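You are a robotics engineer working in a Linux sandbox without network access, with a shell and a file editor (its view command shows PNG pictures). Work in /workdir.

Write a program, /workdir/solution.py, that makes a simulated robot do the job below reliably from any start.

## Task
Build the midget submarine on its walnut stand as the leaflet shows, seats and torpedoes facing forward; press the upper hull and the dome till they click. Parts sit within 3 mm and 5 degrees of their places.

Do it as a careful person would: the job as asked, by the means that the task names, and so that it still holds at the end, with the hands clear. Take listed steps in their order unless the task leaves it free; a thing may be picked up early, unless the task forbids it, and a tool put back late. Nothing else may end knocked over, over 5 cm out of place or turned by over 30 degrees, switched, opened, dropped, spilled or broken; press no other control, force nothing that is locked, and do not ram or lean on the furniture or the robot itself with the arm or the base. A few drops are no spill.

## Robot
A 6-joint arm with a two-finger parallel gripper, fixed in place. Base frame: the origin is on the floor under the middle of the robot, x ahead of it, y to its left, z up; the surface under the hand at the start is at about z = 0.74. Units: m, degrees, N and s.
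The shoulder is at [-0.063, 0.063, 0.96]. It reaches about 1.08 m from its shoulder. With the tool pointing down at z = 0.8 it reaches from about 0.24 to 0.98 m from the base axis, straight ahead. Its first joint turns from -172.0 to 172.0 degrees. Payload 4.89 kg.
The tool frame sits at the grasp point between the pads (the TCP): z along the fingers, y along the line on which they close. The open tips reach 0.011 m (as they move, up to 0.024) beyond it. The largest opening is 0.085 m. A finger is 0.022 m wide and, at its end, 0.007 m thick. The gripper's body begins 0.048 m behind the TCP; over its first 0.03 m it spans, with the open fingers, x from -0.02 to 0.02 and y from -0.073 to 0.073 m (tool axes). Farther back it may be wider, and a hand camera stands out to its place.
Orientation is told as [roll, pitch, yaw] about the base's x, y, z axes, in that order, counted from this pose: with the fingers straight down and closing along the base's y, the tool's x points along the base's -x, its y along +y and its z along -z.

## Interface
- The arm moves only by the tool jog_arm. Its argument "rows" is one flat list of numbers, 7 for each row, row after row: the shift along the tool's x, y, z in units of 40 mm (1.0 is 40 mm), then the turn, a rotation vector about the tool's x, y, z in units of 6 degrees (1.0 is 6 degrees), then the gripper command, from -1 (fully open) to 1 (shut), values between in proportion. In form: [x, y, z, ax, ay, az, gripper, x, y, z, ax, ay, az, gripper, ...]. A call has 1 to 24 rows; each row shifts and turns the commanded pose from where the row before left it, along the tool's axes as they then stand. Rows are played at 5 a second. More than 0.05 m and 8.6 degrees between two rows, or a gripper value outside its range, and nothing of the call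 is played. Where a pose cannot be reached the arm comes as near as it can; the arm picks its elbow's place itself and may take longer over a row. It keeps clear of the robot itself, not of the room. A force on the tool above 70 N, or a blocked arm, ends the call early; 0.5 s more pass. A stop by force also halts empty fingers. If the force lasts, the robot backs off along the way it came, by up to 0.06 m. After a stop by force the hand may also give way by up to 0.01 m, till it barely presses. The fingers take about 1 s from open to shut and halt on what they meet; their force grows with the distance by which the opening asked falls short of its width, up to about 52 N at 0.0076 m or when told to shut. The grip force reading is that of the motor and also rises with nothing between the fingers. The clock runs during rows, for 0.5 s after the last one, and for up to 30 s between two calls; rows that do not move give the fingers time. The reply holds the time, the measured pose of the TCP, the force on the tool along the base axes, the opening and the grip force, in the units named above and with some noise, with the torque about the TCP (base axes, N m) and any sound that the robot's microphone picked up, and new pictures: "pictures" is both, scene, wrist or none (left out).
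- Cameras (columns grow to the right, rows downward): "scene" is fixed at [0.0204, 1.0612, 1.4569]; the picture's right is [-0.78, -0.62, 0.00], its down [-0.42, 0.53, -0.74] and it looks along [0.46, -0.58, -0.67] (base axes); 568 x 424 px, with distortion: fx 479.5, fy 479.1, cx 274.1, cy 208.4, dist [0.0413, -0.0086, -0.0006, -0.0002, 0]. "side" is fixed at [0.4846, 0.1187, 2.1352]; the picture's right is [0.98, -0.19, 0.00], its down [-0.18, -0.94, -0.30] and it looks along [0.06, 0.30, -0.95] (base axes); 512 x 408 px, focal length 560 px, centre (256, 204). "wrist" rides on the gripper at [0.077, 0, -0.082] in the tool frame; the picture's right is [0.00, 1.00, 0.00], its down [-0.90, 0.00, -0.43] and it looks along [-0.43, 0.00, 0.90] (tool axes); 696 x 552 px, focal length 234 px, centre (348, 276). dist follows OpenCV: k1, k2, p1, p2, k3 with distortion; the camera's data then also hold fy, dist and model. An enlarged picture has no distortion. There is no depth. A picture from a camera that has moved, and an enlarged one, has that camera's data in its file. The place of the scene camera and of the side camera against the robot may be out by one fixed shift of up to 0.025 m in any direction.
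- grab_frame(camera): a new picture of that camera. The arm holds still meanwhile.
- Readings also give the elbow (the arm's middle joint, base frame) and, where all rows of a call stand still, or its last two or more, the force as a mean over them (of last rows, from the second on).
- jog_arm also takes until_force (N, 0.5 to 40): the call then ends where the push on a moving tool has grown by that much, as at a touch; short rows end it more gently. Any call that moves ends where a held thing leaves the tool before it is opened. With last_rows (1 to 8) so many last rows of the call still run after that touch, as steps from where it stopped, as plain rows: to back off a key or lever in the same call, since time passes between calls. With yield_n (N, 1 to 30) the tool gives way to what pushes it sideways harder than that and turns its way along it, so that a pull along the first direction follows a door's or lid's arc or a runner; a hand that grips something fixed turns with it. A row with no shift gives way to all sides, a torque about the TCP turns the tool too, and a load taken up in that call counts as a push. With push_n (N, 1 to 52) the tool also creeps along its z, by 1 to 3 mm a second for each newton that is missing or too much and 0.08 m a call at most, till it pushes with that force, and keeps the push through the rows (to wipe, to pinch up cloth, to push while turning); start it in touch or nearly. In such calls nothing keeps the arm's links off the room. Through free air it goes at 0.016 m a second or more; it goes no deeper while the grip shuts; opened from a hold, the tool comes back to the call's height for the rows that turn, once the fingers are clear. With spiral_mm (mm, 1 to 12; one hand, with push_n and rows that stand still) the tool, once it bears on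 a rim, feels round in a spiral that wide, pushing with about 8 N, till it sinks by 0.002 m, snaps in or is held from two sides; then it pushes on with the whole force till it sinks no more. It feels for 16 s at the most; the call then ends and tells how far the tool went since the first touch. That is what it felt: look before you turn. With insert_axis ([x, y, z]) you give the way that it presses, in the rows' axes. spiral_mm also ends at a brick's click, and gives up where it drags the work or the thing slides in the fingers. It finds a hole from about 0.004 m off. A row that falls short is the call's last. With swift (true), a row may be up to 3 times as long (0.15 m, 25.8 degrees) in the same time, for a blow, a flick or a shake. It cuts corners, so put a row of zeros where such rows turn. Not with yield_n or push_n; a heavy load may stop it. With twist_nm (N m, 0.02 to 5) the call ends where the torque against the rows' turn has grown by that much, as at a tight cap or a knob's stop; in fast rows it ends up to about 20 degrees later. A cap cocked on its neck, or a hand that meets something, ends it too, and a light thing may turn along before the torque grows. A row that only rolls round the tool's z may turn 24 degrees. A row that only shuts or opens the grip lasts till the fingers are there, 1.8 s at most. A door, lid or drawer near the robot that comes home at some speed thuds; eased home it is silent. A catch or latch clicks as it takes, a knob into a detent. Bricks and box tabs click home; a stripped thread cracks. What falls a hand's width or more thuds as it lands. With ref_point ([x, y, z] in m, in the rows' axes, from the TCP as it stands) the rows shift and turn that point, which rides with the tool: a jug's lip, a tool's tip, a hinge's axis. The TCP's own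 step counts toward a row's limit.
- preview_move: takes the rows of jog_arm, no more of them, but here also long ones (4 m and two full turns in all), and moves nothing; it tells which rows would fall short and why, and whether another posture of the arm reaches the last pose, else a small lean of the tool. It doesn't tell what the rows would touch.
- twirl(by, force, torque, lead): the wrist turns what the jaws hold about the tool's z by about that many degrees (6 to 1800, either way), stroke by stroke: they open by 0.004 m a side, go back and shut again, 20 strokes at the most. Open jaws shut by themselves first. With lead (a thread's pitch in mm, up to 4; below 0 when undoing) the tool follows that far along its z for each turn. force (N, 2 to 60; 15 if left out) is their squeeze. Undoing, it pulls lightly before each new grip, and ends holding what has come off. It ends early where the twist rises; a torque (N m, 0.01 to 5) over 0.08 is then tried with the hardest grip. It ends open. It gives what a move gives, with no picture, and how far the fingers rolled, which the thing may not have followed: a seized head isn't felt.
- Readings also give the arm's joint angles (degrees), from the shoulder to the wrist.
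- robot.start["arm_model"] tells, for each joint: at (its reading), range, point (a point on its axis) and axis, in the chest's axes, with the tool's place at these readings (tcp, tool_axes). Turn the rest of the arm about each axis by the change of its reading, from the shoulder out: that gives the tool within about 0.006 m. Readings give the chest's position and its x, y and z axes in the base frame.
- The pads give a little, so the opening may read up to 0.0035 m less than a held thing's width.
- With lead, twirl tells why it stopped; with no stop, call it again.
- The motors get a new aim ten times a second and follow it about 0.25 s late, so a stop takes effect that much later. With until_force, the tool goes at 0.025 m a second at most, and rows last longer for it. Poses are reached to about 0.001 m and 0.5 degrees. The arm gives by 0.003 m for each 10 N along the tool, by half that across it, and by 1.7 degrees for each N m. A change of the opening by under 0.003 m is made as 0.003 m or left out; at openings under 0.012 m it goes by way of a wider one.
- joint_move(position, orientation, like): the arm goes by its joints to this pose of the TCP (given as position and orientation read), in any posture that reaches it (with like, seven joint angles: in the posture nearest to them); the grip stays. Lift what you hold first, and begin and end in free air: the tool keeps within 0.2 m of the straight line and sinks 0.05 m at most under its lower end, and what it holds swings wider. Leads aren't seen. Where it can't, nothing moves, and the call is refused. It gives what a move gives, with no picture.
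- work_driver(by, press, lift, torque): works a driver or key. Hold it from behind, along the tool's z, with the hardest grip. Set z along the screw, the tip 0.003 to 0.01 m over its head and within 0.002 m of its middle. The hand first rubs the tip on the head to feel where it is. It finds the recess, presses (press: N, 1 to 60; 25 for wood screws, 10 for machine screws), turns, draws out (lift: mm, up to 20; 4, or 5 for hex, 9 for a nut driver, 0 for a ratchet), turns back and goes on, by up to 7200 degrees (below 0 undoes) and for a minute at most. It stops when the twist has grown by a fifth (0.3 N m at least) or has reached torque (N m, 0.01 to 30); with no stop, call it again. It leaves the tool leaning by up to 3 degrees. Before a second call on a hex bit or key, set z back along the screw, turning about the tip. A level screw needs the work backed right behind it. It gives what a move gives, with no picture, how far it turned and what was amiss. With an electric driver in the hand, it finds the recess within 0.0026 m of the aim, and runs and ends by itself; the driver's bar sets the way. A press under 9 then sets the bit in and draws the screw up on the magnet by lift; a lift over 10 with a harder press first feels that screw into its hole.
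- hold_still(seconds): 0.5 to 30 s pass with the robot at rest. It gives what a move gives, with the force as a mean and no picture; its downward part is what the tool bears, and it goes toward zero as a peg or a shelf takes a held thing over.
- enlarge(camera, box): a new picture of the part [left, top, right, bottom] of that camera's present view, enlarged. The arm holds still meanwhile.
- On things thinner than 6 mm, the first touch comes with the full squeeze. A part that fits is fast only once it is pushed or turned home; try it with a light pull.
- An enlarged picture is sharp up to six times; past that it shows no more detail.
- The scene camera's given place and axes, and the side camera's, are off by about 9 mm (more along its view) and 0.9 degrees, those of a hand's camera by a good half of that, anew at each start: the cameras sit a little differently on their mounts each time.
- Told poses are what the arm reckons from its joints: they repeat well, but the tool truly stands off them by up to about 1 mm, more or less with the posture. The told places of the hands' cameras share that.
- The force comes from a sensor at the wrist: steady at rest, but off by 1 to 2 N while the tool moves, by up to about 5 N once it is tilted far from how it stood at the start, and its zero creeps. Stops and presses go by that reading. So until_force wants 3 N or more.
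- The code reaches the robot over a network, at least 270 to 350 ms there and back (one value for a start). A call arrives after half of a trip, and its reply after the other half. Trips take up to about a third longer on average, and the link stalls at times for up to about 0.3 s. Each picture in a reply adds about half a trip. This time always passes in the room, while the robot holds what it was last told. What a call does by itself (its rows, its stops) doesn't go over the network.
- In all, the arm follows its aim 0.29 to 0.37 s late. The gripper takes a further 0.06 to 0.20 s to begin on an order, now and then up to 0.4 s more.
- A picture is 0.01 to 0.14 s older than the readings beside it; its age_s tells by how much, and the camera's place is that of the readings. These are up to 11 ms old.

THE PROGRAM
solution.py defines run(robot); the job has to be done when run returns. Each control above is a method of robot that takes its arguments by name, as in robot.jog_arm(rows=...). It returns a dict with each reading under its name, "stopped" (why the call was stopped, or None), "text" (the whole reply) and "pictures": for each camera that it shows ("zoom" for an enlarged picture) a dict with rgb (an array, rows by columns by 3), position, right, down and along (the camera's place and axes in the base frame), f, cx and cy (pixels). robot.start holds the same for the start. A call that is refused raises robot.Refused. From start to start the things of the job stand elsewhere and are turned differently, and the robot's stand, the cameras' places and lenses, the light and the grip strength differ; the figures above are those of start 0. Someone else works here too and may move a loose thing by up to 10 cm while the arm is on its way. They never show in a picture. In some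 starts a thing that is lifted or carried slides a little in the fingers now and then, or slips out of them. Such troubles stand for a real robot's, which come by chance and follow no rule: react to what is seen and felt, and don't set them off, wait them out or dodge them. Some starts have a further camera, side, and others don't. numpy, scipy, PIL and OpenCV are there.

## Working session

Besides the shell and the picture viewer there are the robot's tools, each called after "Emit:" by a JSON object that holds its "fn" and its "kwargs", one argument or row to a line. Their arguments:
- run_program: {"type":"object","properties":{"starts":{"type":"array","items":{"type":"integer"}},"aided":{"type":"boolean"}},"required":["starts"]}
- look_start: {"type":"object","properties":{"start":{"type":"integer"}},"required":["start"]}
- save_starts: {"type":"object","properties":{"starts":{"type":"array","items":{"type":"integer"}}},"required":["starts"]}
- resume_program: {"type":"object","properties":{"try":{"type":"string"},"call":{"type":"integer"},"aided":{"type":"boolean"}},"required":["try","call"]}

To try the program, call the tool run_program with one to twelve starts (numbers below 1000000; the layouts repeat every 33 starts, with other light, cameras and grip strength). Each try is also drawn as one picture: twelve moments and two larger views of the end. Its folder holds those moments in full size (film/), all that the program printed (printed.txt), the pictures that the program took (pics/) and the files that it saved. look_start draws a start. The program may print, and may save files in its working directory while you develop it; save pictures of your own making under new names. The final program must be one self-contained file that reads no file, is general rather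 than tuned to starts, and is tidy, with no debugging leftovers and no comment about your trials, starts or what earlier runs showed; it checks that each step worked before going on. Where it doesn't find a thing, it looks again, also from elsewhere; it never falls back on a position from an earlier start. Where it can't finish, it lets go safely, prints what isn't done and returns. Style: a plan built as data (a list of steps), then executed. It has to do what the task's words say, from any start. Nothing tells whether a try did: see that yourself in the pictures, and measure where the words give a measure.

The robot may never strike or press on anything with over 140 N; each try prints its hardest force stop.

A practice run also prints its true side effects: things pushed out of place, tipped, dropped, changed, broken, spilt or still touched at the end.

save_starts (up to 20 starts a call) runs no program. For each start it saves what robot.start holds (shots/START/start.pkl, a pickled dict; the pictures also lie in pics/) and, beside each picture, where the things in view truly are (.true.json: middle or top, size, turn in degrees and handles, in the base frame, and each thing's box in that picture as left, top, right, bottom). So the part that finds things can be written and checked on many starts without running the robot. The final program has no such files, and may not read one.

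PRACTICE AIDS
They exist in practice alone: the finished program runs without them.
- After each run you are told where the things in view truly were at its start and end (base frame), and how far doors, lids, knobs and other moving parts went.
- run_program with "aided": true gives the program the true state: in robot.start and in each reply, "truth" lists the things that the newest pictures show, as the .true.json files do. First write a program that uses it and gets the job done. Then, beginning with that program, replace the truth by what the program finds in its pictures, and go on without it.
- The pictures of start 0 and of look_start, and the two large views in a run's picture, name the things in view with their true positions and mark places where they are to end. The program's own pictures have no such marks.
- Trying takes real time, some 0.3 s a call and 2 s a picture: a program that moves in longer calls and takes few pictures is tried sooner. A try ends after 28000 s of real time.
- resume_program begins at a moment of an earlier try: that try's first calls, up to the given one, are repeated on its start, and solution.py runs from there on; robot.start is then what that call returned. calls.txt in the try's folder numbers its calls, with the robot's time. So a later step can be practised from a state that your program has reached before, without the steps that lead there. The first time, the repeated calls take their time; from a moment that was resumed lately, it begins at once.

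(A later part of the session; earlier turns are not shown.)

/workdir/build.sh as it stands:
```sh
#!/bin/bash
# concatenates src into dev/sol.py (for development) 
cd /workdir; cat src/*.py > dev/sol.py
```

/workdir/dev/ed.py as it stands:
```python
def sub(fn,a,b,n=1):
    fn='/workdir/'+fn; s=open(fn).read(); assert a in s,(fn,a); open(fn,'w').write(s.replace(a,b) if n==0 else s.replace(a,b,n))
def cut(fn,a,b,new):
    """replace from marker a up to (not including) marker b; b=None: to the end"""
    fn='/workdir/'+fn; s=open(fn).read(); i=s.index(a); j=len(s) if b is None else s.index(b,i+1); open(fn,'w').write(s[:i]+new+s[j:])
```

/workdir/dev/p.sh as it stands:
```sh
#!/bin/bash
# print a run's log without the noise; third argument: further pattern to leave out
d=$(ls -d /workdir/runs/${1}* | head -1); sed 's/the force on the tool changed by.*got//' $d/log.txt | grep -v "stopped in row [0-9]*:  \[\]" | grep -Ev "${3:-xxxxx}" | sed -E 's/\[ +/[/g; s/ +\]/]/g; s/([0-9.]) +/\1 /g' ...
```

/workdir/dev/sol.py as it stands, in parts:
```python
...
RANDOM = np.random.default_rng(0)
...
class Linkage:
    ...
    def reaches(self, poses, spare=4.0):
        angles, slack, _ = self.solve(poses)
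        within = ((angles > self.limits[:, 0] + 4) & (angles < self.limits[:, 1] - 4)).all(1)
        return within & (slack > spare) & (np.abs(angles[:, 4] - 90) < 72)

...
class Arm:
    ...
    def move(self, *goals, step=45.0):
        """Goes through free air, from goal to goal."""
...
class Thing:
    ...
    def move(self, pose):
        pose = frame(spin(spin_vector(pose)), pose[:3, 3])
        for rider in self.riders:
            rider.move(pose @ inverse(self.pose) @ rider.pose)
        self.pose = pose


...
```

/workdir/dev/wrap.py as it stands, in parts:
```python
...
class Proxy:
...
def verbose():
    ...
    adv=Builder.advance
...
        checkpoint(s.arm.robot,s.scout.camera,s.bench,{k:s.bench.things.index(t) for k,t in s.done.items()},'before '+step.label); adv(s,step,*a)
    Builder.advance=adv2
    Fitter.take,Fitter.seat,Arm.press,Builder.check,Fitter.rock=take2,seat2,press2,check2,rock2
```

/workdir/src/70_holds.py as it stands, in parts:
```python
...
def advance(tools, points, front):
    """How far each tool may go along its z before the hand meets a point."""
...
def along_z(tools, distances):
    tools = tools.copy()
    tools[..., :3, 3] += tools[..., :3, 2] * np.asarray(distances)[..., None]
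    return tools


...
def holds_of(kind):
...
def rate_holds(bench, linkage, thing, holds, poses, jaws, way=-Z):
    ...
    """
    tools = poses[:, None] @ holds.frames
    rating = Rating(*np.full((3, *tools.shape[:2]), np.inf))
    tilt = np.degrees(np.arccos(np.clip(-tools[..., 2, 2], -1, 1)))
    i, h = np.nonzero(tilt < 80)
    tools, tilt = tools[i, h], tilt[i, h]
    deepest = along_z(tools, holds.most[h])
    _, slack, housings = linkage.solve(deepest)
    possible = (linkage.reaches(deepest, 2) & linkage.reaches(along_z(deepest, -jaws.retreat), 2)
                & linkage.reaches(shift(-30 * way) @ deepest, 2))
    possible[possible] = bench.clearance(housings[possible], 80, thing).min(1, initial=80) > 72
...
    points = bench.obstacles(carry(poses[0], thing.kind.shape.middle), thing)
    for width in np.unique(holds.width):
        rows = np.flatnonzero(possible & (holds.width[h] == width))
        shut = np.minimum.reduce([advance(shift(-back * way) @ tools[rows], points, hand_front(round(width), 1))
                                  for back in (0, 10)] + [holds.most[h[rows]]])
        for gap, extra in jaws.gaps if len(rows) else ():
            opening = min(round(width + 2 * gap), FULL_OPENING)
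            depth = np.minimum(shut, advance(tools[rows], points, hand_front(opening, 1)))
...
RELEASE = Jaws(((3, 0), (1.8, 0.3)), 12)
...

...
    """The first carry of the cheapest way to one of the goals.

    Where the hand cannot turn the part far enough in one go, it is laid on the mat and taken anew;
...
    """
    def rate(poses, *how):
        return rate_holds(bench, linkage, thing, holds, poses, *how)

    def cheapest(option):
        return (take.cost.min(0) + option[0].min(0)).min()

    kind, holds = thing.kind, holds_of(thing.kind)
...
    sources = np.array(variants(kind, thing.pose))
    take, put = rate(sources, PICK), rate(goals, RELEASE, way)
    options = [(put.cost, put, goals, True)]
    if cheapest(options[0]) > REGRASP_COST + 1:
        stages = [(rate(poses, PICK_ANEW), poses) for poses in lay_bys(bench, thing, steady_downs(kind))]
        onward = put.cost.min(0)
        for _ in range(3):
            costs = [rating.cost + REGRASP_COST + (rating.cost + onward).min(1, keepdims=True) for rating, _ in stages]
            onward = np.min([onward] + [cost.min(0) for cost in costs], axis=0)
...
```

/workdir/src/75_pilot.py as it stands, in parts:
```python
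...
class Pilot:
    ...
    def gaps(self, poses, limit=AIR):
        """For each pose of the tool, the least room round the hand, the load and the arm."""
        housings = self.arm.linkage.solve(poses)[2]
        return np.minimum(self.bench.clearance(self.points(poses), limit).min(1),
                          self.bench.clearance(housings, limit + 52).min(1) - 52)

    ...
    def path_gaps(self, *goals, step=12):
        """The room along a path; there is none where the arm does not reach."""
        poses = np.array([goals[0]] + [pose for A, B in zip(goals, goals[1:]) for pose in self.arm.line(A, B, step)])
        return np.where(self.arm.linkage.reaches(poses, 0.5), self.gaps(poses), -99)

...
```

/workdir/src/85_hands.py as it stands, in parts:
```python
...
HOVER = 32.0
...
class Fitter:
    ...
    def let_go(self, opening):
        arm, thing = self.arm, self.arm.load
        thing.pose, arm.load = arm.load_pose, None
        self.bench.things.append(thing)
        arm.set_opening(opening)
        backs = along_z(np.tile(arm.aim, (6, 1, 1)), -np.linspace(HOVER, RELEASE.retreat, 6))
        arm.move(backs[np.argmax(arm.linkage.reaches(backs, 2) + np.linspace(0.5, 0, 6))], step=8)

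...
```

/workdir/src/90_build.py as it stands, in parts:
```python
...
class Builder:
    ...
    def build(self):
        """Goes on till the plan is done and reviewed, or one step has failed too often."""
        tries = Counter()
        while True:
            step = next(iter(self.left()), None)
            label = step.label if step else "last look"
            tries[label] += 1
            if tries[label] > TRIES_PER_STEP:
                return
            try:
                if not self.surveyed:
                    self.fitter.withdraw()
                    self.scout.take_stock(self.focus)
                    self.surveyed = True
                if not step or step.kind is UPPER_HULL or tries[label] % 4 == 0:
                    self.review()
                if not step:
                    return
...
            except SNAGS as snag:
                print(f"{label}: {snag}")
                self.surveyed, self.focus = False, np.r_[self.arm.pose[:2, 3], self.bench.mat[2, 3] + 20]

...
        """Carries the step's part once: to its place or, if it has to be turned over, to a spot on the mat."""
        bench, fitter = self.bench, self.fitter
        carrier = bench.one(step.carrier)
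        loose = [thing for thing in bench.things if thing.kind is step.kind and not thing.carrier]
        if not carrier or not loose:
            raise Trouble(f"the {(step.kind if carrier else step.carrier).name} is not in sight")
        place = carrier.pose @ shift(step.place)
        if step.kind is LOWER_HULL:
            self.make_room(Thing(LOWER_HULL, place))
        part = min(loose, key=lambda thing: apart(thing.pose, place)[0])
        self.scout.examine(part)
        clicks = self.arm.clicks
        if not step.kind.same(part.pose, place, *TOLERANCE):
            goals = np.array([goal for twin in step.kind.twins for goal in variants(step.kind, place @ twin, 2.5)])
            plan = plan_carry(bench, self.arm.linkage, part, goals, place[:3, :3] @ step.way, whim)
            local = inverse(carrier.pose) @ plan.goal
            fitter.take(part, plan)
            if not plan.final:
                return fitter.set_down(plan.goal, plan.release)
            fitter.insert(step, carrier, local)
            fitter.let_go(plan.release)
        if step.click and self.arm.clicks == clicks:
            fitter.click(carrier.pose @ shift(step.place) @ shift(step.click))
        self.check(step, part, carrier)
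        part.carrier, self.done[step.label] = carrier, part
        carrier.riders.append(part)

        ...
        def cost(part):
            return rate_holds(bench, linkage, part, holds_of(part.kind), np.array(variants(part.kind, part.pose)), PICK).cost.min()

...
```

```bash
cd /workdir/dev; python - <<'E'
from ed import *
sub('src/70_holds.py',"base = holds.cost[h] + (tilt / 32) ** 2 + np.exp(-np.maximum(slack, 0) / 8)","base = holds.cost[h] + (tilt / 32) ** 2 + (tilt / 62) ** 8 + np.exp(-np.maximum(slack, 0) / 8)")
sub('src/70_holds.py',"def plan_carry(bench, linkage, thing, goals, way):","def plan_carry(bench, linkage, thing, goals, way, whim=0.0):")
sub('src/70_holds.py','''    failing that, it is set down aslant so that it falls over to a better side.
''','''    failing that, it is set down aslant so that it falls over to a better side. The whim adds chance
    to the costs of the holds, so that one that has failed is not chosen again and again.
''')
sub('src/70_holds.py','''    kind, holds = thing.kind, holds_of(thing.kind)
''','''    kind, holds = thing.kind, holds_of(thing.kind)
    holds = holds._replace(cost=holds.cost + whim * np.sin(holds.frames[:, :3, 1:3].reshape(-1, 6) @ RANDOM.normal(size=6) * 2) ** 2)
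''')
sub('src/90_build.py',"self.advance(step)\n            except","self.advance(step, 0.5 * max(tries[label] - 3, 0))\n            except")
sub('src/90_build.py',"def advance(self, step):","def advance(self, step, whim):")
sub('src/90_build.py',"goals, place[:3, :3] @ step.way)","goals, place[:3, :3] @ step.way, whim)")
sub('dev/wrap.py',"def adv2(s,step):","def adv2(s,step,*a):")
sub('dev/wrap.py',"adv(s,step)\n","adv(s,step,*a)\n")
E
cd ..; ./build.sh; cd dev; (OMP_NUM_THREADS=1 python kin.py 026_start0 026_start13 > /tmp/k0.txt 2>&1 &  OMP_NUM_THREADS=1 python kin.py 026_start7 026_start23 > /tmp/k9.txt 2>&1; wait); cat /tmp/k9.txt /tmp/k0.txt
```

```text
026_start7 left 0 rows 784s cpu 59s engine*(9.7 45>45 w35/45) battery*(13.9 44>45 w25/35) battery(4.8 45>45 w25/35)
026_start23 left 0 rows 744s cpu 50s 
     !! unreachable rows let_go
tail fin: there is no clear way there
tail fin: there is no clear way there
tail fin: there is no clear way there
tail fin: there is no clear way there
026_start0 left 9 rows 481s cpu 37s battery*(14.6 45>44 w25/35) battery(5.0 45>45 w25/35) bulkhead(1.6 14>15 w39/49) bulkhead(3.1 29>30 w39/49) tail fin*(21.1 23>23 w12/23) tail fin(14.2 51>74 w12/23)
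026_start13 left 0 rows 789s cpu 53s battery*(14.0 44>44 w25/35) battery(4.8 45>45 w25/35)
```

```bash
cd /workdir/dev; python - <<'E'
from ed import *
sub('src/70_holds.py',"linkage.reaches(along_z(deepest, -jaws.retreat), 2)","linkage.reaches(along_z(tools, holds.least[h] - jaws.retreat), 2)")
sub('src/85_hands.py',"""        backs = along_z(np.tile(arm.aim, (6, 1, 1)), -np.linspace(HOVER, RELEASE.retreat, 6))
        arm.move(backs[np.argmax(arm.linkage.reaches(backs, 2) + np.linspace(0.5, 0, 6))], step=8)""","""        backs = along_z(np.tile(arm.aim, (9, 1, 1)), -np.linspace(HOVER, 0, 9))
        arm.move(backs[np.argmax(np.r_[arm.linkage.reaches(backs[:-1], 2), True])], step=8)""")
sub('src/75_pilot.py',"""        return np.where(self.arm.linkage.reaches(poses, 0.5), self.gaps(poses), -99)""","""        here = np.linalg.norm((poses - self.arm.pose)[:, :3, 3], axis=1) < 20
        return np.where(self.arm.linkage.reaches(poses, 0.5) | here, self.gaps(poses), -99)""")
E
cd ..; ./build.sh; cd dev; (OMP_NUM_THREADS=1 python kin.py 026_start0  > /tmp/k0.txt 2>&1 &  OMP_NUM_THREADS=1 python kin.py 026_start1 > /tmp/k9.txt 2>&1; wait); cat /tmp/k9.txt /tmp/k0.txt
```

```text
026_start1 left 0 rows 735s cpu 45s motor(2.2 30>30 w21/31)
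026_start0 left 0 rows 811s cpu 58s battery*(14.6 45>44 w25/35) battery(5.0 45>45 w25/35) bulkhead(1.6 14>15 w39/49) bulkhead(3.1 29>30 w39/49) tail fin*(21.3 23>23 w12/23) tail fin(14.1 66>59 w3/14)
```

Emit:
{"fn": "run_program", "kwargs": {
  "starts": [1,5,13,23,4,7,12,27]
}}

```text
start 1: the program ran to its end; ended at 2541 s after 1159 calls; force stops 0; side effects: none; picture: runs/027_start1/film.png
truly, at the start (base frame, m): lower hull middle [0.305, 0.564, 0.77], turned -45.0 degrees; blue electric motor middle [0.429, 0.645, 0.764], turned 96.0 degrees; green diesel engine middle [0.337, 0.857, 0.764], turned -137.0 degrees; cream bulkhead middle [0.447, 0.793, 0.766], turned -45.0 degrees; crew seat middle [0.324, 0.707, 0.764], turned 51.0 degrees; red battery bank middle [0.276, 0.745, 0.762], turned -44.0 degrees; cream bulkhead middle [0.397, 0.843, 0.766], turned -45.0 degrees; crew seat middle [0.352, 0.656, 0.764], turned -26.0 degrees; red battery bank middle [0.297, 0.813, 0.762], turned -144.0 degrees; conning tower middle [0.672, 0.285, 0.769], turned -45.0 degrees; silver periscope middle [0.779, 0.355, 0.785], turned -45.0 degrees; black air mast middle [0.713, 0.462, 0.772], turned -165.0 degrees; bow casing middle [0.681, 0.346, 0.756], turned -40.0 degrees; tail fin middle [0.888, 0.392, 0.767], turned -131.0 degrees; ring propeller middle [0.727, 0.236, 0.764], turned -129.0 degrees; red-nosed torpedo middle [0.549, 0.692, 0.765], turned -45.0 degrees
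truly, at the end (base frame, m): lower hull middle [0.545, 0.541, 0.807], turned -45.0 degrees; blue electric motor middle [0.501, 0.586, 0.823], turned 135.0 degrees; green diesel engine middle [0.524, 0.562, 0.823], turned 135.0 degrees; cream bulkhead middle [0.541, 0.546, 0.825], turned -45.0 degrees; crew seat middle [0.57, 0.517, 0.823], turned -45.0 degrees; red battery bank middle [0.596, 0.491, 0.822], turned -45.0 degrees; cream bulkhead middle [0.582, 0.505, 0.825], turned -45.0 degrees; crew seat middle [0.552, 0.534, 0.823], turned -44.0 degrees; red battery bank middle [0.618, 0.469, 0.821], turned 135.0 degrees; conning tower middle [0.559, 0.528, 0.867], turned -44.0 degrees; silver periscope middle [0.579, 0.509, 0.901], turned -45.0 degrees; black air mast middle [0.538, 0.548, 0.888], turned -165.0 degrees; bow casing middle [0.616, 0.47, 0.855], turned -45.0 degrees; tail fin middle [0.455, 0.631, 0.856], turned -45.0 degrees; ring propeller middle [0.429, 0.656, 0.818], turned -45.0 degrees; red-nosed torpedo middle [0.526, 0.493, 0.806], turned -45.0 degrees

start 5: the program ran to its end; ended at 2571 s after 1262 calls; force stops 0; side effects: none; picture: runs/027_start5/film.png
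truly, at the start (base frame, m): lower hull middle [0.305, 0.564, 0.77], turned -45.0 degrees; blue electric motor middle [0.423, 0.817, 0.764], turned -89.0 degrees; green diesel engine middle [0.265, 0.777, 0.764], turned -130.0 degrees; cream bulkhead middle [0.447, 0.793, 0.766], turned -45.0 degrees; crew seat middle [0.4, 0.641, 0.764], turned -92.0 degrees; red battery bank middle [0.359, 0.667, 0.762], turned -156.0 degrees; cream bulkhead middle [0.397, 0.843, 0.766], turned -45.0 degrees; crew seat middle [0.422, 0.743, 0.764], turned -27.0 degrees; red battery bank middle [0.322, 0.718, 0.762], turned -155.0 degrees; conning tower middle [0.672, 0.285, 0.769], turned -45.0 degrees; silver periscope middle [0.779, 0.355, 0.785], turned -45.0 degrees; black air mast middle [0.731, 0.204, 0.772], turned 33.0 degrees; bow casing middle [0.853, 0.377, 0.756], turned 57.0 degrees; tail fin middle [0.68, 0.42, 0.767], turned 111.0 degrees; ring propeller middle [0.677, 0.355, 0.764], turned -57.0 degrees; red-nosed torpedo middle [0.549, 0.692, 0.765], turned -45.0 degrees
truly, at the end (base frame, m): lower hull middle [0.549, 0.545, 0.807], turned -45.0 degrees; blue electric motor middle [0.505, 0.589, 0.823], turned -45.0 degrees; green diesel engine middle [0.528, 0.566, 0.823], turned -45.0 degrees; cream bulkhead middle [0.544, 0.549, 0.825], turned -45.0 degrees; crew seat middle [0.556, 0.537, 0.823], turned -45.0 degrees; red battery bank middle [0.599, 0.494, 0.822], turned 135.0 degrees; cream bulkhead middle [0.585, 0.508, 0.825], turned -45.0 degrees; crew seat middle [0.574, 0.519, 0.823], turned -46.0 degrees; red battery bank middle [0.621, 0.472, 0.821], turned 135.0 degrees; conning tower middle [0.562, 0.531, 0.867], turned -45.0 degrees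; silver periscope middle [0.359, 0.45, 0.756], turned -5.0 degrees; black air mast middle [0.542, 0.552, 0.888], turned -91.0 degrees; bow casing middle [0.619, 0.472, 0.855], turned -45.0 degrees; tail fin middle [0.46, 0.635, 0.856], turned -46.0 degrees; ring propeller middle [0.434, 0.661, 0.818], turned -45.0 degrees; red-nosed torpedo middle [0.528, 0.498, 0.806], turned -45.0 degrees

start 13: the program ran to its end; ended at 1827 s after 820 calls; force stops 0; side effects: none; picture: runs/027_start13/film.png
truly, at the start (base frame, m): lower hull middle [0.235, 0.564, 0.77], turned -45.0 degrees; blue electric motor middle [0.364, 0.643, 0.764], turned -21.0 degrees; green diesel engine middle [0.243, 0.813, 0.764], turned -50.0 degrees; cream bulkhead middle [0.376, 0.793, 0.766], turned -45.0 degrees; crew seat middle [0.424, 0.454, 0.764], turned -38.0 degrees; red battery bank middle [0.298, 0.863, 0.762], turned -14.0 degrees; cream bulkhead middle [0.327, 0.843, 0.766], turned -45.0 degrees; crew seat middle [0.411, 0.696, 0.764], turned -133.0 degrees; red battery bank middle [0.33, 0.68, 0.762], turned 164.0 degrees; conning tower middle [0.601, 0.285, 0.769], turned -45.0 degrees; silver periscope middle [0.709, 0.355, 0.785], turned -45.0 degrees; black air mast middle [0.572, 0.373, 0.772], turned 136.0 degrees; bow casing middle [0.781, 0.301, 0.756], turned -77.0 degrees; tail fin middle [0.705, 0.416, 0.767], turned -134.0 degrees; ring propeller middle [0.472, 0.411, 0.764], turned 18.0 degrees; red-nosed torpedo middle [0.478, 0.692, 0.765], turned -45.0 degrees
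truly, at the end (base frame, m): lower hull middle [0.474, 0.54, 0.807], turned -45.0 degrees; blue electric motor middle [0.429, 0.584, 0.823], turned -45.0 degrees; green diesel engine middle [0.452, 0.561, 0.823], turned -45.0 degrees; cream bulkhead middle [0.469, 0.544, 0.825], turned -45.0 degrees; crew seat middle [0.481, 0.533, 0.823], turned -45.0 degrees; red battery bank middle [0.546, 0.468, 0.821], turned -45.0 degrees; cream bulkhead middle [0.51, 0.503, 0.825], turned -45.0 degrees; crew seat middle [0.498, 0.515, 0.823], turned -45.0 degrees; red battery bank middle [0.524, 0.49, 0.822], turned 135.0 degrees; conning tower middle [0.486, 0.527, 0.867], turned -45.0 degrees; silver periscope middle [0.631, 0.534, 0.756], turned 76.0 degrees; black air mast middle [0.466, 0.548, 0.888], turned -151.0 degrees; bow casing middle [0.545, 0.468, 0.855], turned -45.0 degrees; tail fin middle [0.384, 0.629, 0.856], turned -45.0 degrees; ring propeller middle [0.358, 0.655, 0.818], turned -45.0 degrees; red-nosed torpedo middle [0.52, 0.559, 0.806], turned -45.0 degrees

start 23: the program ran to its end; ended at 2008 s after 911 calls; force stops 0; side effects: none; picture: runs/027_start23/film.png
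truly, at the start (base frame, m): lower hull middle [0.204, 0.559, 0.77], turned -48.0 degrees; blue electric motor middle [0.311, 0.735, 0.764], turned 41.0 degrees; green diesel engine middle [0.25, 0.706, 0.764], turned -34.0 degrees; cream bulkhead middle [0.376, 0.793, 0.766], turned -45.0 degrees; crew seat middle [0.289, 0.873, 0.764], turned -51.0 degrees; red battery bank middle [0.359, 0.64, 0.762], turned -5.0 degrees; cream bulkhead middle [0.327, 0.843, 0.766], turned -45.0 degrees; crew seat middle [0.297, 0.659, 0.764], turned 68.0 degrees; red battery bank middle [0.231, 0.817, 0.762], turned -125.0 degrees; conning tower middle [0.601, 0.285, 0.769], turned -45.0 degrees; silver periscope middle [0.709, 0.355, 0.785], turned -45.0 degrees; black air mast middle [0.669, 0.444, 0.772], turned -154.0 degrees; bow casing middle [0.822, 0.345, 0.756], turned -12.0 degrees; tail fin middle [0.645, 0.205, 0.767], turned 5.0 degrees; ring propeller middle [0.75, 0.383, 0.764], turned -163.0 degrees; red-nosed torpedo middle [0.478, 0.692, 0.765], turned -45.0 degrees
truly, at the end (base frame, m): lower hull middle [0.474, 0.54, 0.807], turned -45.0 degrees; blue electric motor middle [0.429, 0.585, 0.823], turned -45.0 degrees; green diesel engine middle [0.453, 0.561, 0.823], turned -45.0 degrees; cream bulkhead middle [0.47, 0.545, 0.825], turned -45.0 degrees; crew seat middle [0.499, 0.516, 0.823], turned -45.0 degrees; red battery bank middle [0.524, 0.491, 0.822], turned -45.0 degrees; cream bulkhead middle [0.511, 0.504, 0.825], turned -45.0 degrees; crew seat middle [0.481, 0.534, 0.823], turned -45.0 degrees; red battery bank middle [0.546, 0.469, 0.821], turned -45.0 degrees; conning tower middle [0.487, 0.527, 0.867], turned -45.0 degrees; silver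 periscope middle [0.506, 0.508, 0.901], turned 0.0 degrees; black air mast middle [0.299, 0.488, 0.756], turned -27.0 degrees; bow casing middle [0.545, 0.47, 0.855], turned -45.0 degrees; tail fin middle [0.384, 0.63, 0.856], turned -45.0 degrees; ring propeller middle [0.358, 0.655, 0.818], turned 135.0 degrees; red-nosed torpedo middle [0.454, 0.494, 0.806], turned -45.0 degrees

start 4: the program ran to its end; ended at 2007 s after 920 calls; force stops 0; side effects: none; picture: runs/027_start4/film.png
truly, at the start (base frame, m): lower hull middle [0.305, 0.564, 0.77], turned -45.0 degrees; blue electric motor middle [0.438, 0.697, 0.764], turned 148.0 degrees; green diesel engine middle [0.329, 0.736, 0.764], turned 131.0 degrees; cream bulkhead middle [0.447, 0.793, 0.766], turned -45.0 degrees; crew seat middle [0.535, 0.651, 0.764], turned 36.0 degrees; red battery bank middle [0.397, 0.656, 0.762], turned 43.0 degrees; cream bulkhead middle [0.397, 0.843, 0.766], turned -45.0 degrees; crew seat middle [0.374, 0.759, 0.764], turned -110.0 degrees; red battery bank middle [0.367, 0.873, 0.762], turned 37.0 degrees; conning tower middle [0.672, 0.285, 0.769], turned -45.0 degrees; silver periscope middle [0.779, 0.355, 0.785], turned -45.0 degrees; black air mast middle [0.886, 0.326, 0.762], turned 22.0 degrees; bow casing middle [0.716, 0.36, 0.756], turned 170.0 degrees; tail fin middle [0.706, 0.223, 0.767], turned 66.0 degrees; ring propeller middle [0.491, 0.435, 0.764], turned -102.0 degrees; red-nosed torpedo middle [0.549, 0.692, 0.765], turned -45.0 degrees
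truly, at the end (base frame, m): lower hull middle [0.545, 0.54, 0.807], turned -45.0 degrees; blue electric motor middle [0.501, 0.585, 0.823], turned 135.0 degrees; green diesel engine middle [0.524, 0.561, 0.823], turned 135.0 degrees; cream bulkhead middle [0.54, 0.545, 0.825], turned -45.0 degrees; crew seat middle [0.552, 0.533, 0.823], turned -45.0 degrees; red battery bank middle [0.595, 0.49, 0.822], turned -45.0 degrees; cream bulkhead middle [0.582, 0.504, 0.825], turned -45.0 degrees; crew seat middle [0.57, 0.515, 0.823], turned -45.0 degrees; red battery bank middle [0.616, 0.468, 0.821], turned -45.0 degrees; conning tower middle [0.558, 0.527, 0.867], turned -44.0 degrees; silver periscope middle [0.471, 0.394, 0.756], turned 135.0 degrees; black air mast middle [0.507, 0.529, 0.774], turned -129.0 degrees; bow casing middle [0.616, 0.469, 0.855], turned -45.0 degrees; tail fin middle [0.456, 0.63, 0.856], turned -45.0 degrees; ring propeller middle [0.43, 0.656, 0.818], turned -45.0 degrees; red-nosed torpedo middle [0.525, 0.493, 0.806], turned -45.0 degrees

start 7: the program ran to its end; ended at 901 s after 416 calls; force stops 0; side effects: none; picture: runs/027_start7/film.png
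truly, at the start (base frame, m): lower hull middle [0.235, 0.494, 0.77], turned -45.0 degrees; blue electric motor middle [0.383, 0.656, 0.764], turned 165.0 degrees; green diesel engine middle [0.147, 0.725, 0.753], turned 59.0 degrees; cream bulkhead middle [0.376, 0.723, 0.766], turned -45.0 degrees; crew seat middle [0.45, 0.325, 0.764], turned -120.0 degrees; red battery bank middle [0.313, 0.553, 0.762], turned 149.0 degrees; cream bulkhead middle [0.327, 0.772, 0.766], turned -45.0 degrees; crew seat middle [0.324, 0.621, 0.764], turned 134.0 degrees; red battery bank middle [0.231, 0.639, 0.762], turned 92.0 degrees; conning tower middle [0.599, 0.234, 0.769], turned 137.0 degrees; silver periscope middle [0.709, 0.284, 0.785], turned -45.0 degrees; black air mast middle [0.636, 0.412, 0.772], turned 54.0 degrees; bow casing middle [0.623, 0.328, 0.756], turned 19.0 degrees; tail fin middle [0.67, 0.127, 0.767], turned -117.0 degrees; ring propeller middle [0.715, 0.346, 0.764], turned -13.0 degrees; red-nosed torpedo middle [0.478, 0.621, 0.765], turned -45.0 degrees
truly, at the end (base frame, m): lower hull middle [0.475, 0.472, 0.807], turned -45.0 degrees; blue electric motor middle [0.431, 0.516, 0.823], turned 135.0 degrees; green diesel engine middle [0.454, 0.493, 0.823], turned 135.0 degrees; cream bulkhead middle [0.376, 0.723, 0.766], turned -45.0 degrees; crew seat middle [0.45, 0.325, 0.764], turned -120.0 degrees; red battery bank middle [0.526, 0.421, 0.822], turned 135.0 degrees; cream bulkhead middle [0.327, 0.772, 0.766], turned -45.0 degrees; crew seat middle [0.324, 0.621, 0.764], turned 134.0 degrees; red battery bank middle [0.244, 0.658, 0.762], turned -150.0 degrees; conning tower middle [0.599, 0.234, 0.769], turned 137.0 degrees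; silver periscope middle [0.709, 0.284, 0.785], turned -45.0 degrees; black air mast middle [0.636, 0.412, 0.772], turned 54.0 degrees; bow casing middle [0.623, 0.328, 0.756], turned 19.0 degrees; tail fin middle [0.67, 0.127, 0.767], turned -117.0 degrees; ring propeller middle [0.715, 0.346, 0.764], turned -13.0 degrees; red-nosed torpedo middle [0.478, 0.621, 0.765], turned -45.0 degrees

start 12: the program ran to its end; ended at 1964 s after 945 calls; force stops 0; side effects: none; picture: runs/027_start12/film.png
truly, at the start (base frame, m): lower hull middle [0.376, 0.564, 0.77], turned -45.0 degrees; blue electric motor middle [0.421, 0.804, 0.764], turned -40.0 degrees; green diesel engine middle [0.387, 0.753, 0.764], turned -112.0 degrees; cream bulkhead middle [0.518, 0.793, 0.766], turned -45.0 degrees; crew seat middle [0.508, 0.837, 0.764], turned 111.0 degrees; red battery bank middle [0.311, 0.805, 0.754], turned 111.0 degrees; cream bulkhead middle [0.468, 0.843, 0.766], turned -45.0 degrees; crew seat middle [0.422, 0.866, 0.764], turned -83.0 degrees; red battery bank middle [0.477, 0.615, 0.762], turned 97.0 degrees; conning tower middle [0.738, 0.31, 0.769], turned -23.0 degrees; silver periscope middle [0.85, 0.355, 0.785], turned -45.0 degrees; black air mast middle [0.891, 0.263, 0.762], turned 101.0 degrees; bow casing middle [0.782, 0.383, 0.756], turned 94.0 degrees; tail fin middle [0.935, 0.362, 0.767], turned -45.0 degrees; ring propeller middle [0.886, 0.346, 0.764], turned -9.0 degrees; red-nosed torpedo middle [0.619, 0.692, 0.765], turned -45.0 degrees
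truly, at the end (base frame, m): lower hull middle [0.674, 0.531, 0.808], turned -46.0 degrees; blue electric motor middle [0.63, 0.576, 0.824], turned -46.0 degrees; green diesel engine middle [0.653, 0.552, 0.824], turned -46.0 degrees; cream bulkhead middle [0.669, 0.535, 0.825], turned -46.0 degrees; crew seat middle [0.681, 0.523, 0.824], turned -46.0 degrees; red battery bank middle [0.745, 0.457, 0.822], turned -46.0 degrees; cream bulkhead middle [0.71, 0.493, 0.825], turned -46.0 degrees; crew seat middle [0.698, 0.505, 0.824], turned -46.0 degrees; red battery bank middle [0.723, 0.48, 0.822], turned 134.0 degrees; conning tower middle [0.582, 0.427, 0.765], turned -57.0 degrees; silver periscope middle [0.64, 0.408, 0.756], turned 145.0 degrees; black air mast middle [0.482, 0.585, 0.756], turned 160.0 degrees; bow casing middle [0.742, 0.457, 0.855], turned -46.0 degrees; tail fin middle [0.584, 0.621, 0.856], turned -46.0 degrees; ring propeller middle [0.56, 0.648, 0.819], turned -46.0 degrees; red-nosed torpedo middle [0.654, 0.485, 0.804], turned -46.0 degrees

start 27: the program ran to its end; ended at 2841 s after 1380 calls; force stops 0; side effects: none; picture: runs/027_start27/film.png
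truly, at the start (base frame, m): lower hull middle [0.305, 0.494, 0.77], turned -45.0 degrees; blue electric motor middle [0.384, 0.545, 0.764], turned 135.0 degrees; green diesel engine middle [0.322, 0.619, 0.764], turned -57.0 degrees; cream bulkhead middle [0.447, 0.723, 0.766], turned -45.0 degrees; crew seat middle [0.443, 0.61, 0.764], turned -133.0 degrees; red battery bank middle [0.389, 0.632, 0.762], turned -134.0 degrees; cream bulkhead middle [0.397, 0.772, 0.766], turned -45.0 degrees; crew seat middle [0.454, 0.658, 0.764], turned -91.0 degrees; red battery bank middle [0.329, 0.76, 0.762], turned -56.0 degrees; conning tower middle [0.87, 0.207, 0.755], turned 49.0 degrees; silver periscope middle [0.779, 0.284, 0.785], turned -45.0 degrees; black air mast middle [0.911, 0.293, 0.772], turned -18.0 degrees; bow casing middle [0.692, 0.269, 0.756], turned -29.0 degrees; tail fin middle [0.728, 0.129, 0.767], turned 82.0 degrees; ring propeller middle [0.646, 0.223, 0.764], turned 67.0 degrees; red-nosed torpedo middle [0.549, 0.621, 0.765], turned -45.0 degrees
truly, at the end (base frame, m): lower hull middle [0.545, 0.471, 0.807], turned -45.0 degrees; blue electric motor middle [0.501, 0.515, 0.823], turned 135.0 degrees; green diesel engine middle [0.524, 0.492, 0.823], turned -45.0 degrees; cream bulkhead middle [0.541, 0.475, 0.825], turned -45.0 degrees; crew seat middle [0.553, 0.463, 0.823], turned -45.0 degrees; red battery bank middle [0.596, 0.42, 0.822], turned -45.0 degrees; cream bulkhead middle [0.582, 0.434, 0.825], turned -45.0 degrees; crew seat middle [0.57, 0.446, 0.823], turned -45.0 degrees; red battery bank middle [0.618, 0.399, 0.821], turned -45.0 degrees; conning tower middle [0.64, 0.553, 0.765], turned 31.0 degrees; silver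 periscope middle [0.669, 0.531, 0.756], turned -30.0 degrees; black air mast middle [0.611, 0.619, 0.746], turned 69.0 degrees; bow casing middle [0.617, 0.4, 0.855], turned -45.0 degrees; tail fin middle [0.455, 0.56, 0.856], turned -45.0 degrees; ring propeller middle [0.429, 0.585, 0.818], turned 135.0 degrees; red-nosed torpedo middle [0.525, 0.424, 0.806], turned -45.0 degrees
```

```bash
cd /workdir; for s in 1 5 13 23 4 7 12 27; do echo "=== $s"; dev/p.sh 027_start$s/ 150 "^    |checkpoint|^  (in|press|seated|rocked|RESULT|stock)|^TAKE|ODD|^   #" | uniq -c | head -30; done
```

```text
=== 1
=== 5
=== 13
=== 23
=== 4
=== 7
=== 12
=== 27sed: can't read /workdir/runs/027_start1/calls.txt/log.txt: Not a directory
sed: can't read /workdir/runs/027_start5/calls.txt/log.txt: Not a directory
sed: can't read /workdir/runs/027_start13/calls.txt/log.txt: Not a directory
sed: can't read /workdir/runs/027_start23/calls.txt/log.txt: Not a directory
sed: can't read /workdir/runs/027_start4/calls.txt/log.txt: Not a directory
sed: can't read /workdir/runs/027_start7/calls.txt/log.txt: Not a directory
sed: can't read /workdir/runs/027_start12/calls.txt/log.txt: Not a directory
sed: can't read /workdir/runs/027_start27/calls.txt/log.txt: Not a directory
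```

View /workdir/runs/027_start1/film.png

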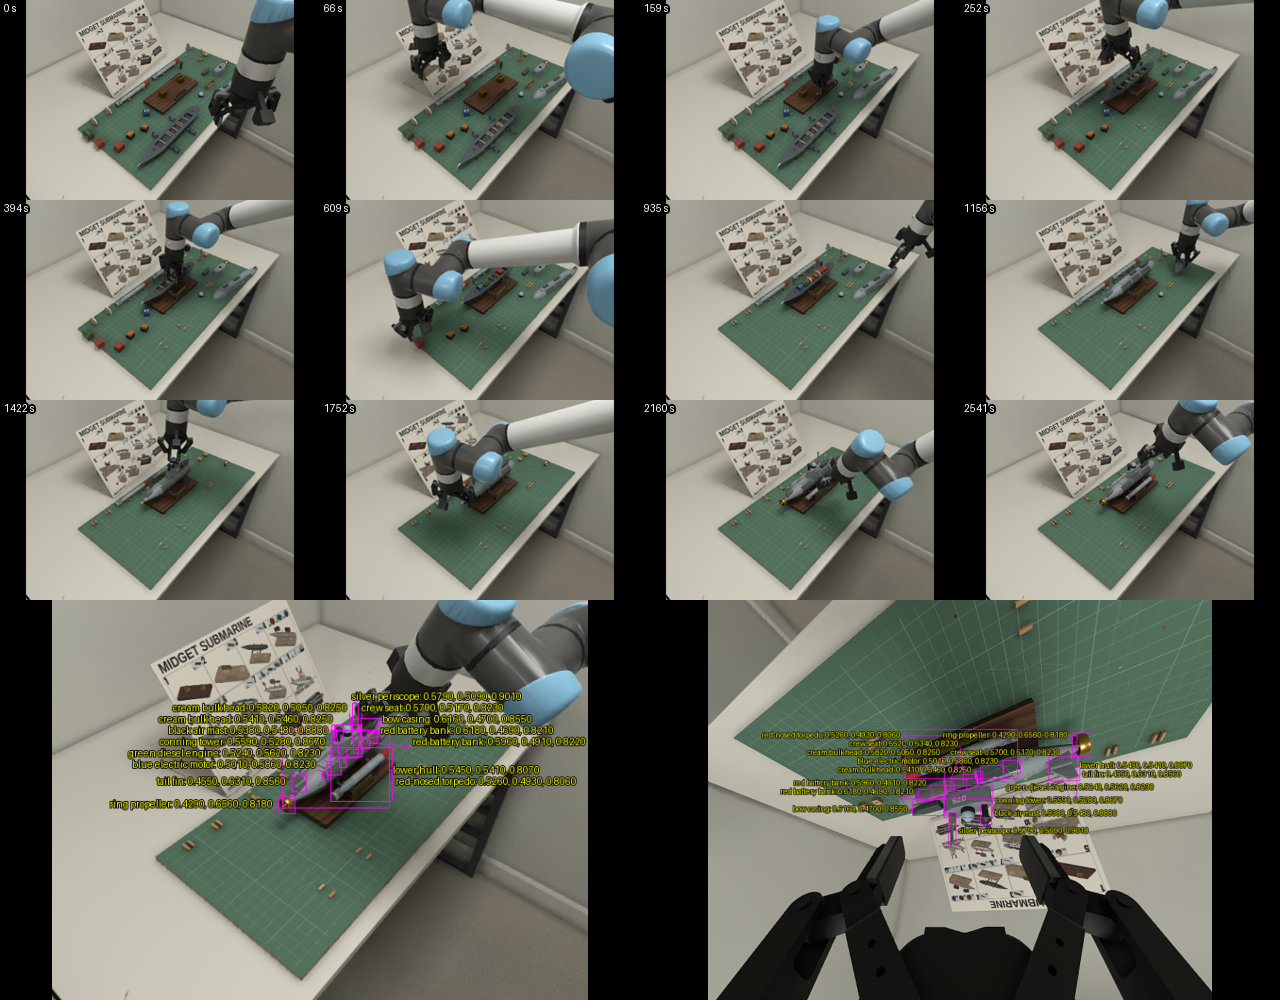

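```bash
cd /workdir; sed -i 's#ls -d /workdir/runs/${1}\* | head -1#ls -d /workdir/runs/${1}#' dev/p.sh; for s in 1 5 13 23 4 7 12 27; do echo "=== $s"; dev/p.sh 027_start$s 150 "^    |checkpoint|^  (in|press|seated|rocked|RESULT|stock)|^TAKE|ODD|^   #" | uniq -c | head -30; done
```

```text
=== 1
      1 lower hull: it does not sit in its place
      1 conning tower: it does not sit in its place
      3 propeller: the lower hull is not where it was
      1 last look: the nameplate has left its place
      4 nameplate: there is no way to hold it
      1 Not done: nameplate.
=== 5
      1 lower hull: it does not sit in its place
      1 aft seat: the fingers met something on their way
      1 conning tower: the conning tower is not where it was
      2 conning tower: the upper hull is not where it was
      2 propeller: the lower hull is not where it was
      1 last look: the nameplate has left its place
      2 nameplate: the nameplate is not in sight
      1 nameplate: the periscope has left its place
      1 nameplate: the nameplate is not in sight
      1 Not done: nameplate, periscope.
=== 13
      1 last look: the nameplate has left its place
      2 nameplate: there is no way to hold it
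      1 nameplate: the periscope has left its place
      1 nameplate: the nameplate is not in sight
      1 Not done: nameplate, periscope.
=== 23
      1 nameplate: it slipped out of the fingers
      1 conning tower: the upper hull is not where it was
      1 last look: the nameplate has left its place
      1 nameplate: there is no way to hold it
      1 nameplate: the air mast has left its place
      1 nameplate: there is no way to hold it
      1 Not done: nameplate, air mast.
=== 4
      1 fore seat: it slipped out of the fingers
      1 last look: the nameplate has left its place
      2 nameplate: there is no way to hold it
      1 nameplate: the air mast has left its place
      1 nameplate: there is no way to hold it
      1 Not done: nameplate, air mast.
=== 7
      1 fore battery: the fingers did not close on it
      1 fore battery: it does not go into its place
      1 Not done: fore battery, aft seat, fore seat, aft bulkhead, fore bulkhead, upper hull, tail fin, bow casing, conning tower, air mast, periscope, dome, 
=== 12
      1 port torpedo: it does not sit in its place
      1 port torpedo: stopped in row 11: the held thing left the tool; the commanded pose is now the measured one
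      1 last look: the nameplate has left its place
      2 nameplate: the nameplate is not in sight
      1 nameplate: the air mast has left its place
      1 nameplate: the nameplate is not in sight
      1 Not done: nameplate, air mast.
=== 27
      1 nameplate: it does not sit in its place
      1 nameplate: it has slid too far in the fingers
      1 bow casing: the upper hull is not where it was
      1 conning tower: the upper hull is not where it was
      1 conning tower: the conning tower has shifted in the fingers
      1 conning tower: the upper hull is not where it was
      3 propeller: the lower hull is not where it was
      1 propeller: the air mast has left its place
      1 last look: the nameplate has left its place
      1 nameplate: the air mast has left its place
      1 nameplate: there is no way to hold it
      1 Not done: nameplate, air mast.
```

```bash
cd /workdir; dev/p.sh 027_start13 170 "^    (measure|sight|load|held)" | sed -n '/before conning tower/,$p' | head -90
```

```text
== checkpoint 424 before conning tower t=978 cpu=150
TAKE conning tower final 1 cost 0.0 w 30.0 open 40/36 tilt 0>0 tip [4. 0. 10.] axis [0. -1. 0.] #428 t=987
  in t[0.07 0.52 6.56] r[-0.19 -0.07 -0.07] #437
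  in t[-0.94 0.51 -0.13] r[0.01 0.03 -0.07] #442
  press 9 0.0:5 0.0:9 -0.0:3
  seated t[-0.86 0.42 -0.12] r[0.11 0.13 0.03]
  RESULT conning tower t[-1.32 -0.28 0.31] r[0.31 -0.07 0.02]
== checkpoint 451 before air mast t=1038 cpu=155
TAKE air mast final 1 cost 5.2 w 16.0 open 26/22 tilt 22>59 tip [-3. -0. 36.3] axis [0. 1. 0.] #455 t=1047
  in t[0.51 0.15 -0.1] r[0.06 0.34 0.32] #468
  press 9 0.1:8 0.0:0
  seated t[0.61 0.15 -0.1] r[0.06 0.34 0.32]
  RESULT air mast t[0.36 0.27 0.19] r[-0.12 0.06 -0.]
== checkpoint 476 before periscope t=1099 cpu=162
TAKE periscope final 1 cost -0.1 w 11.0 open 21/17 tilt 0>0 tip [0. 0. 15.] axis [0. 1. 0.] #480 t=1109
  in t[0.05 -0.47 0.28] r[-0.1 -0.37 -0.19] #493
  press 9 0.0:7 0.0:9 0.0:3
  seated t[0.47 -0.61 0.28] r[-0.1 -0.37 -0.19]
  RESULT periscope t[0.33 0.06 0.21] r[-0.24 0.03 -0.]
== checkpoint 502 before dome t=1159 cpu=167
TAKE dome final 1 cost -0.1 w 21.8 open 32/28 tilt 1>0 tip [0. -0. 1.4] axis [0. 1. 0.] #506 t=1167
  in t[0.23 0.02 1.69] r[0.02 -0.17 -0.26] #516
  press 9 0.3:6 0.4:8 0.1:3
  seated t[0.67 0.07 1.59] r[0.02 -0.27 -0.26]
   #527 ODD ['heard: snap'] ['heard']
  press 56 0.3:6 1.4:11 1.2:5 1.0:1
  RESULT dome t[-0.43 0.01 0.39] r[-0.13 2.08 -0.]
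== checkpoint 534 before propeller t=1233 cpu=173
TAKE propeller final 1 cost -0.0 w 29.8 open 40/36 tilt 0>0 tip [0. 0. -7.] axis [0. 1. 0.] #538 t=1243
  in t[0.26 0.21 0.23] r[-0.1 0.06 -0.22] #550
  press 9 0.1:6 0.9:8 0.8:3
  seated t[1.05 -0.25 0.23] r[-0.2 0.26 -0.12]
  RESULT propeller t[0.32 0.04 -0.07] r[0. 0.36 -0.37]
== checkpoint 559 before port torpedo t=1295 cpu=182
TAKE torpedo final 1 cost 0.4 w 18.2 open 28/24 tilt 0>20 tip [7. 0. -7.] axis [0. 1. 0.] #563 t=1303
  in t[-0.2 0.12 -2.48] r[0.1 0.09 -0.03] #574
  press 9 
  seated t[-0.2 0.12 -2.48] r[0.1 0.09 -0.03]
  RESULT port torpedo t[-0.44 -0.22 0.27] r[0. 0.03 0.22]
== checkpoint 580 before starboard torpedo t=1344 cpu=189
TAKE torpedo final 1 cost 1.0 w 18.2 open 23/24 tilt 0>22 tip [7. 0. 6.4] axis [-0. -1. 0.] #584 t=1355
  in t[0.44 0.36 0.9] r[-0. -0.23 0.08] #596
  press 9 0.1:4 1.2:8 1.2:1
  seated t[-0.14 0.99 1.95] r[-0.1 -0.27 -0.01]
  RESULT starboard torpedo t[-0.44 -0.63 -0.06] r[0. 0.01 0.04]
  RESULT nameplate t[0.09 -1.48 -0.02] r[-6.37 0.07 0.27]
last look: the nameplate has left its place
  stock taken t=1500 cpu=207
== checkpoint 660 before nameplate t=1500 cpu=207
nameplate: there is no way to hold it
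  stock taken t=1594 cpu=227
== checkpoint 707 before nameplate t=1594 cpu=227
nameplate: there is no way to hold it
    seek nameplate 0.26 [1. -14. 36.] tilt 3
  stock taken t=1678 cpu=249
  RESULT tail fin t[0.68 -0.55 0.2] r[0.75 0.71 0.14]
  RESULT bow casing t[-0.12 -0.34 0.21] r[0.93 0.07 -0.07]
  RESULT air mast t[-0.46 0.27 0.34] r[-0.08 0.48 -0.]
  RESULT periscope t[0.33 0.06 0.21] r[-0.24 0.03 -0.]
nameplate: the periscope has left its place
    seek nameplate None
    seek periscope 0.23 [109. 147. 6.] tilt 89
  stock taken t=1824 cpu=279
== checkpoint 819 before nameplate t=1824 cpu=279
nameplate: the nameplate is not in sight
Not done: nameplate, periscope.
```

```bash
cd /workdir; dev/p.sh 027_start13 170 "^    (load|held)" | sed -n '/RESULT starboard/,$p' | head -70; sed -n '600,606p' runs/027_start13/calls.txt | cut -c1-200; ls runs/027_start13 | tr '\n' ' '
```

```text
  RESULT starboard torpedo t[-0.44 -0.63 -0.06] r[0. 0.01 0.04]
    measure nameplate #613: t[-0.16 0.13 5.07] r[-1.14 0.4 0.06] sup 0.96 len 41
    measure stand #617: t[-0.47 0.32 0.23] r[0. 0. -0.07] sup 0.62 len 364
    measure nameplate #617: t[0.22 -1.95 0.21] r[-6.5 0.06 0.35] sup 0.93 len 173
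  RESULT nameplate t[0.09 -1.48 -0.02] r[-6.37 0.07 0.27]
last look: the nameplate has left its place
    measure stand #660: t[-0.74 -0.8 0.04] r[-0. 0. -0.08] sup 0.71 len 432
  stock taken t=1500 cpu=207
== checkpoint 660 before nameplate t=1500 cpu=207
    measure nameplate #664: t[-0.8 -0.53 0.84] r[-3.74 1.31 0.65] sup 0.62 len 367
nameplate: there is no way to hold it
    measure stand #707: t[-0.61 -0.07 0.22] r[0. -0. 0.15] sup 0.78 len 444
  stock taken t=1594 cpu=227
== checkpoint 707 before nameplate t=1594 cpu=227
    measure nameplate #711: t[1.03 -2.43 3.75] r[0.85 0.02 -0.02] sup 0.77 len 245
nameplate: there is no way to hold it
    seek nameplate 0.26 [1. -14. 36.] tilt 3
    measure stand #753: t[-0.36 -0.51 -0.23] r[0. -0. -0.09] sup 0.65 len 525
  stock taken t=1678 cpu=249
    measure tail fin #761: t[-0.32 -0.48 -1.48] r[-0.13 -0.38 -0.32] sup 0.73 len 204
    measure upper hull #765: t[0.04 -0.11 0.2] r[-0.88 -0.62 0.05] sup 0.78 len 105
    measure tail fin #765: t[-0.13 -0.66 -0.08] r[0.42 0.36 -0.15] sup 0.72 len 221
  RESULT tail fin t[0.68 -0.55 0.2] r[0.75 0.71 0.14]
    measure bow casing #761: t[0.25 -1.14 -1.96] r[1.16 0.67 -0.33] sup 0.72 len 218
    measure upper hull #769: t[-0.13 0.34 -0.84] r[0.58 0.71 -0.04] sup 0.66 len 157
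    measure bow casing #769: t[-0.19 -1. -0.] r[0.97 0.18 -0.36] sup 0.82 len 230
  RESULT bow casing t[-0.12 -0.34 0.21] r[0.93 0.07 -0.07]
    measure air mast #761: t[-1.13 1.27 -0.94] r[-0.22 -0.21 0.48] sup 0.76 len 105
    measure conning tower #773: t[-0.56 -0.01 -0.51] r[-0.02 -0.59 -0.65] sup 0.79 len 174
    measure air mast #773: t[-0.62 0.53 0.14] r[0.3 0.29 0.12] sup 0.81 len 119
  RESULT air mast t[-0.46 0.27 0.34] r[-0.08 0.48 -0.]
    measure periscope #761: t[1.51 2.53 0.92] r[5.89 -0.33 0.1] sup 0.16 len 137
    measure conning tower #777: t[-0.3 0.1 0.17] r[0.18 0.49 0.04] sup 0.77 len 122
    measure periscope #777: t[0.72 -10.96 -9.03] r[-3.53 -1.29 -0.38] sup 0.23 len 119
  RESULT periscope t[0.33 0.06 0.21] r[-0.24 0.03 -0.]
nameplate: the periscope has left its place
    seek nameplate None
    seek periscope 0.23 [109. 147. 6.] tilt 89
    measure stand #819: t[-0.61 0.29 0.12] r[0. -0. 0.06] sup 0.72 len 493
  stock taken t=1824 cpu=279
== checkpoint 819 before nameplate t=1824 cpu=279
nameplate: the nameplate is not in sight
Not done: nameplate, periscope.
600 1395.9 s jog_arm
601 1397.8 s jog_arm
602 1403.2 s jog_arm
603 1403.5 s enlarge
604 1406.9 s jog_arm
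605 1407.3 s enlarge
606 1412.8 s jog_arm
calls.txt ck142.pkl ck164.pkl ck190.pkl ck213.pkl ck237.pkl ck260.pkl ck282.pkl ck308.pkl ck340.pkl ck378.pkl ck401.pkl ck424.pkl ck451.pkl ck476.pkl ck502.pkl ck534.pkl ck559.pkl ck580.pkl ck60.pkl ck660.pkl ck707.pkl ck819.pkl ck85.pkl film film.png fits.pkl log.txt pics printed.txt shots.pkl solution.py start.pkl 
```

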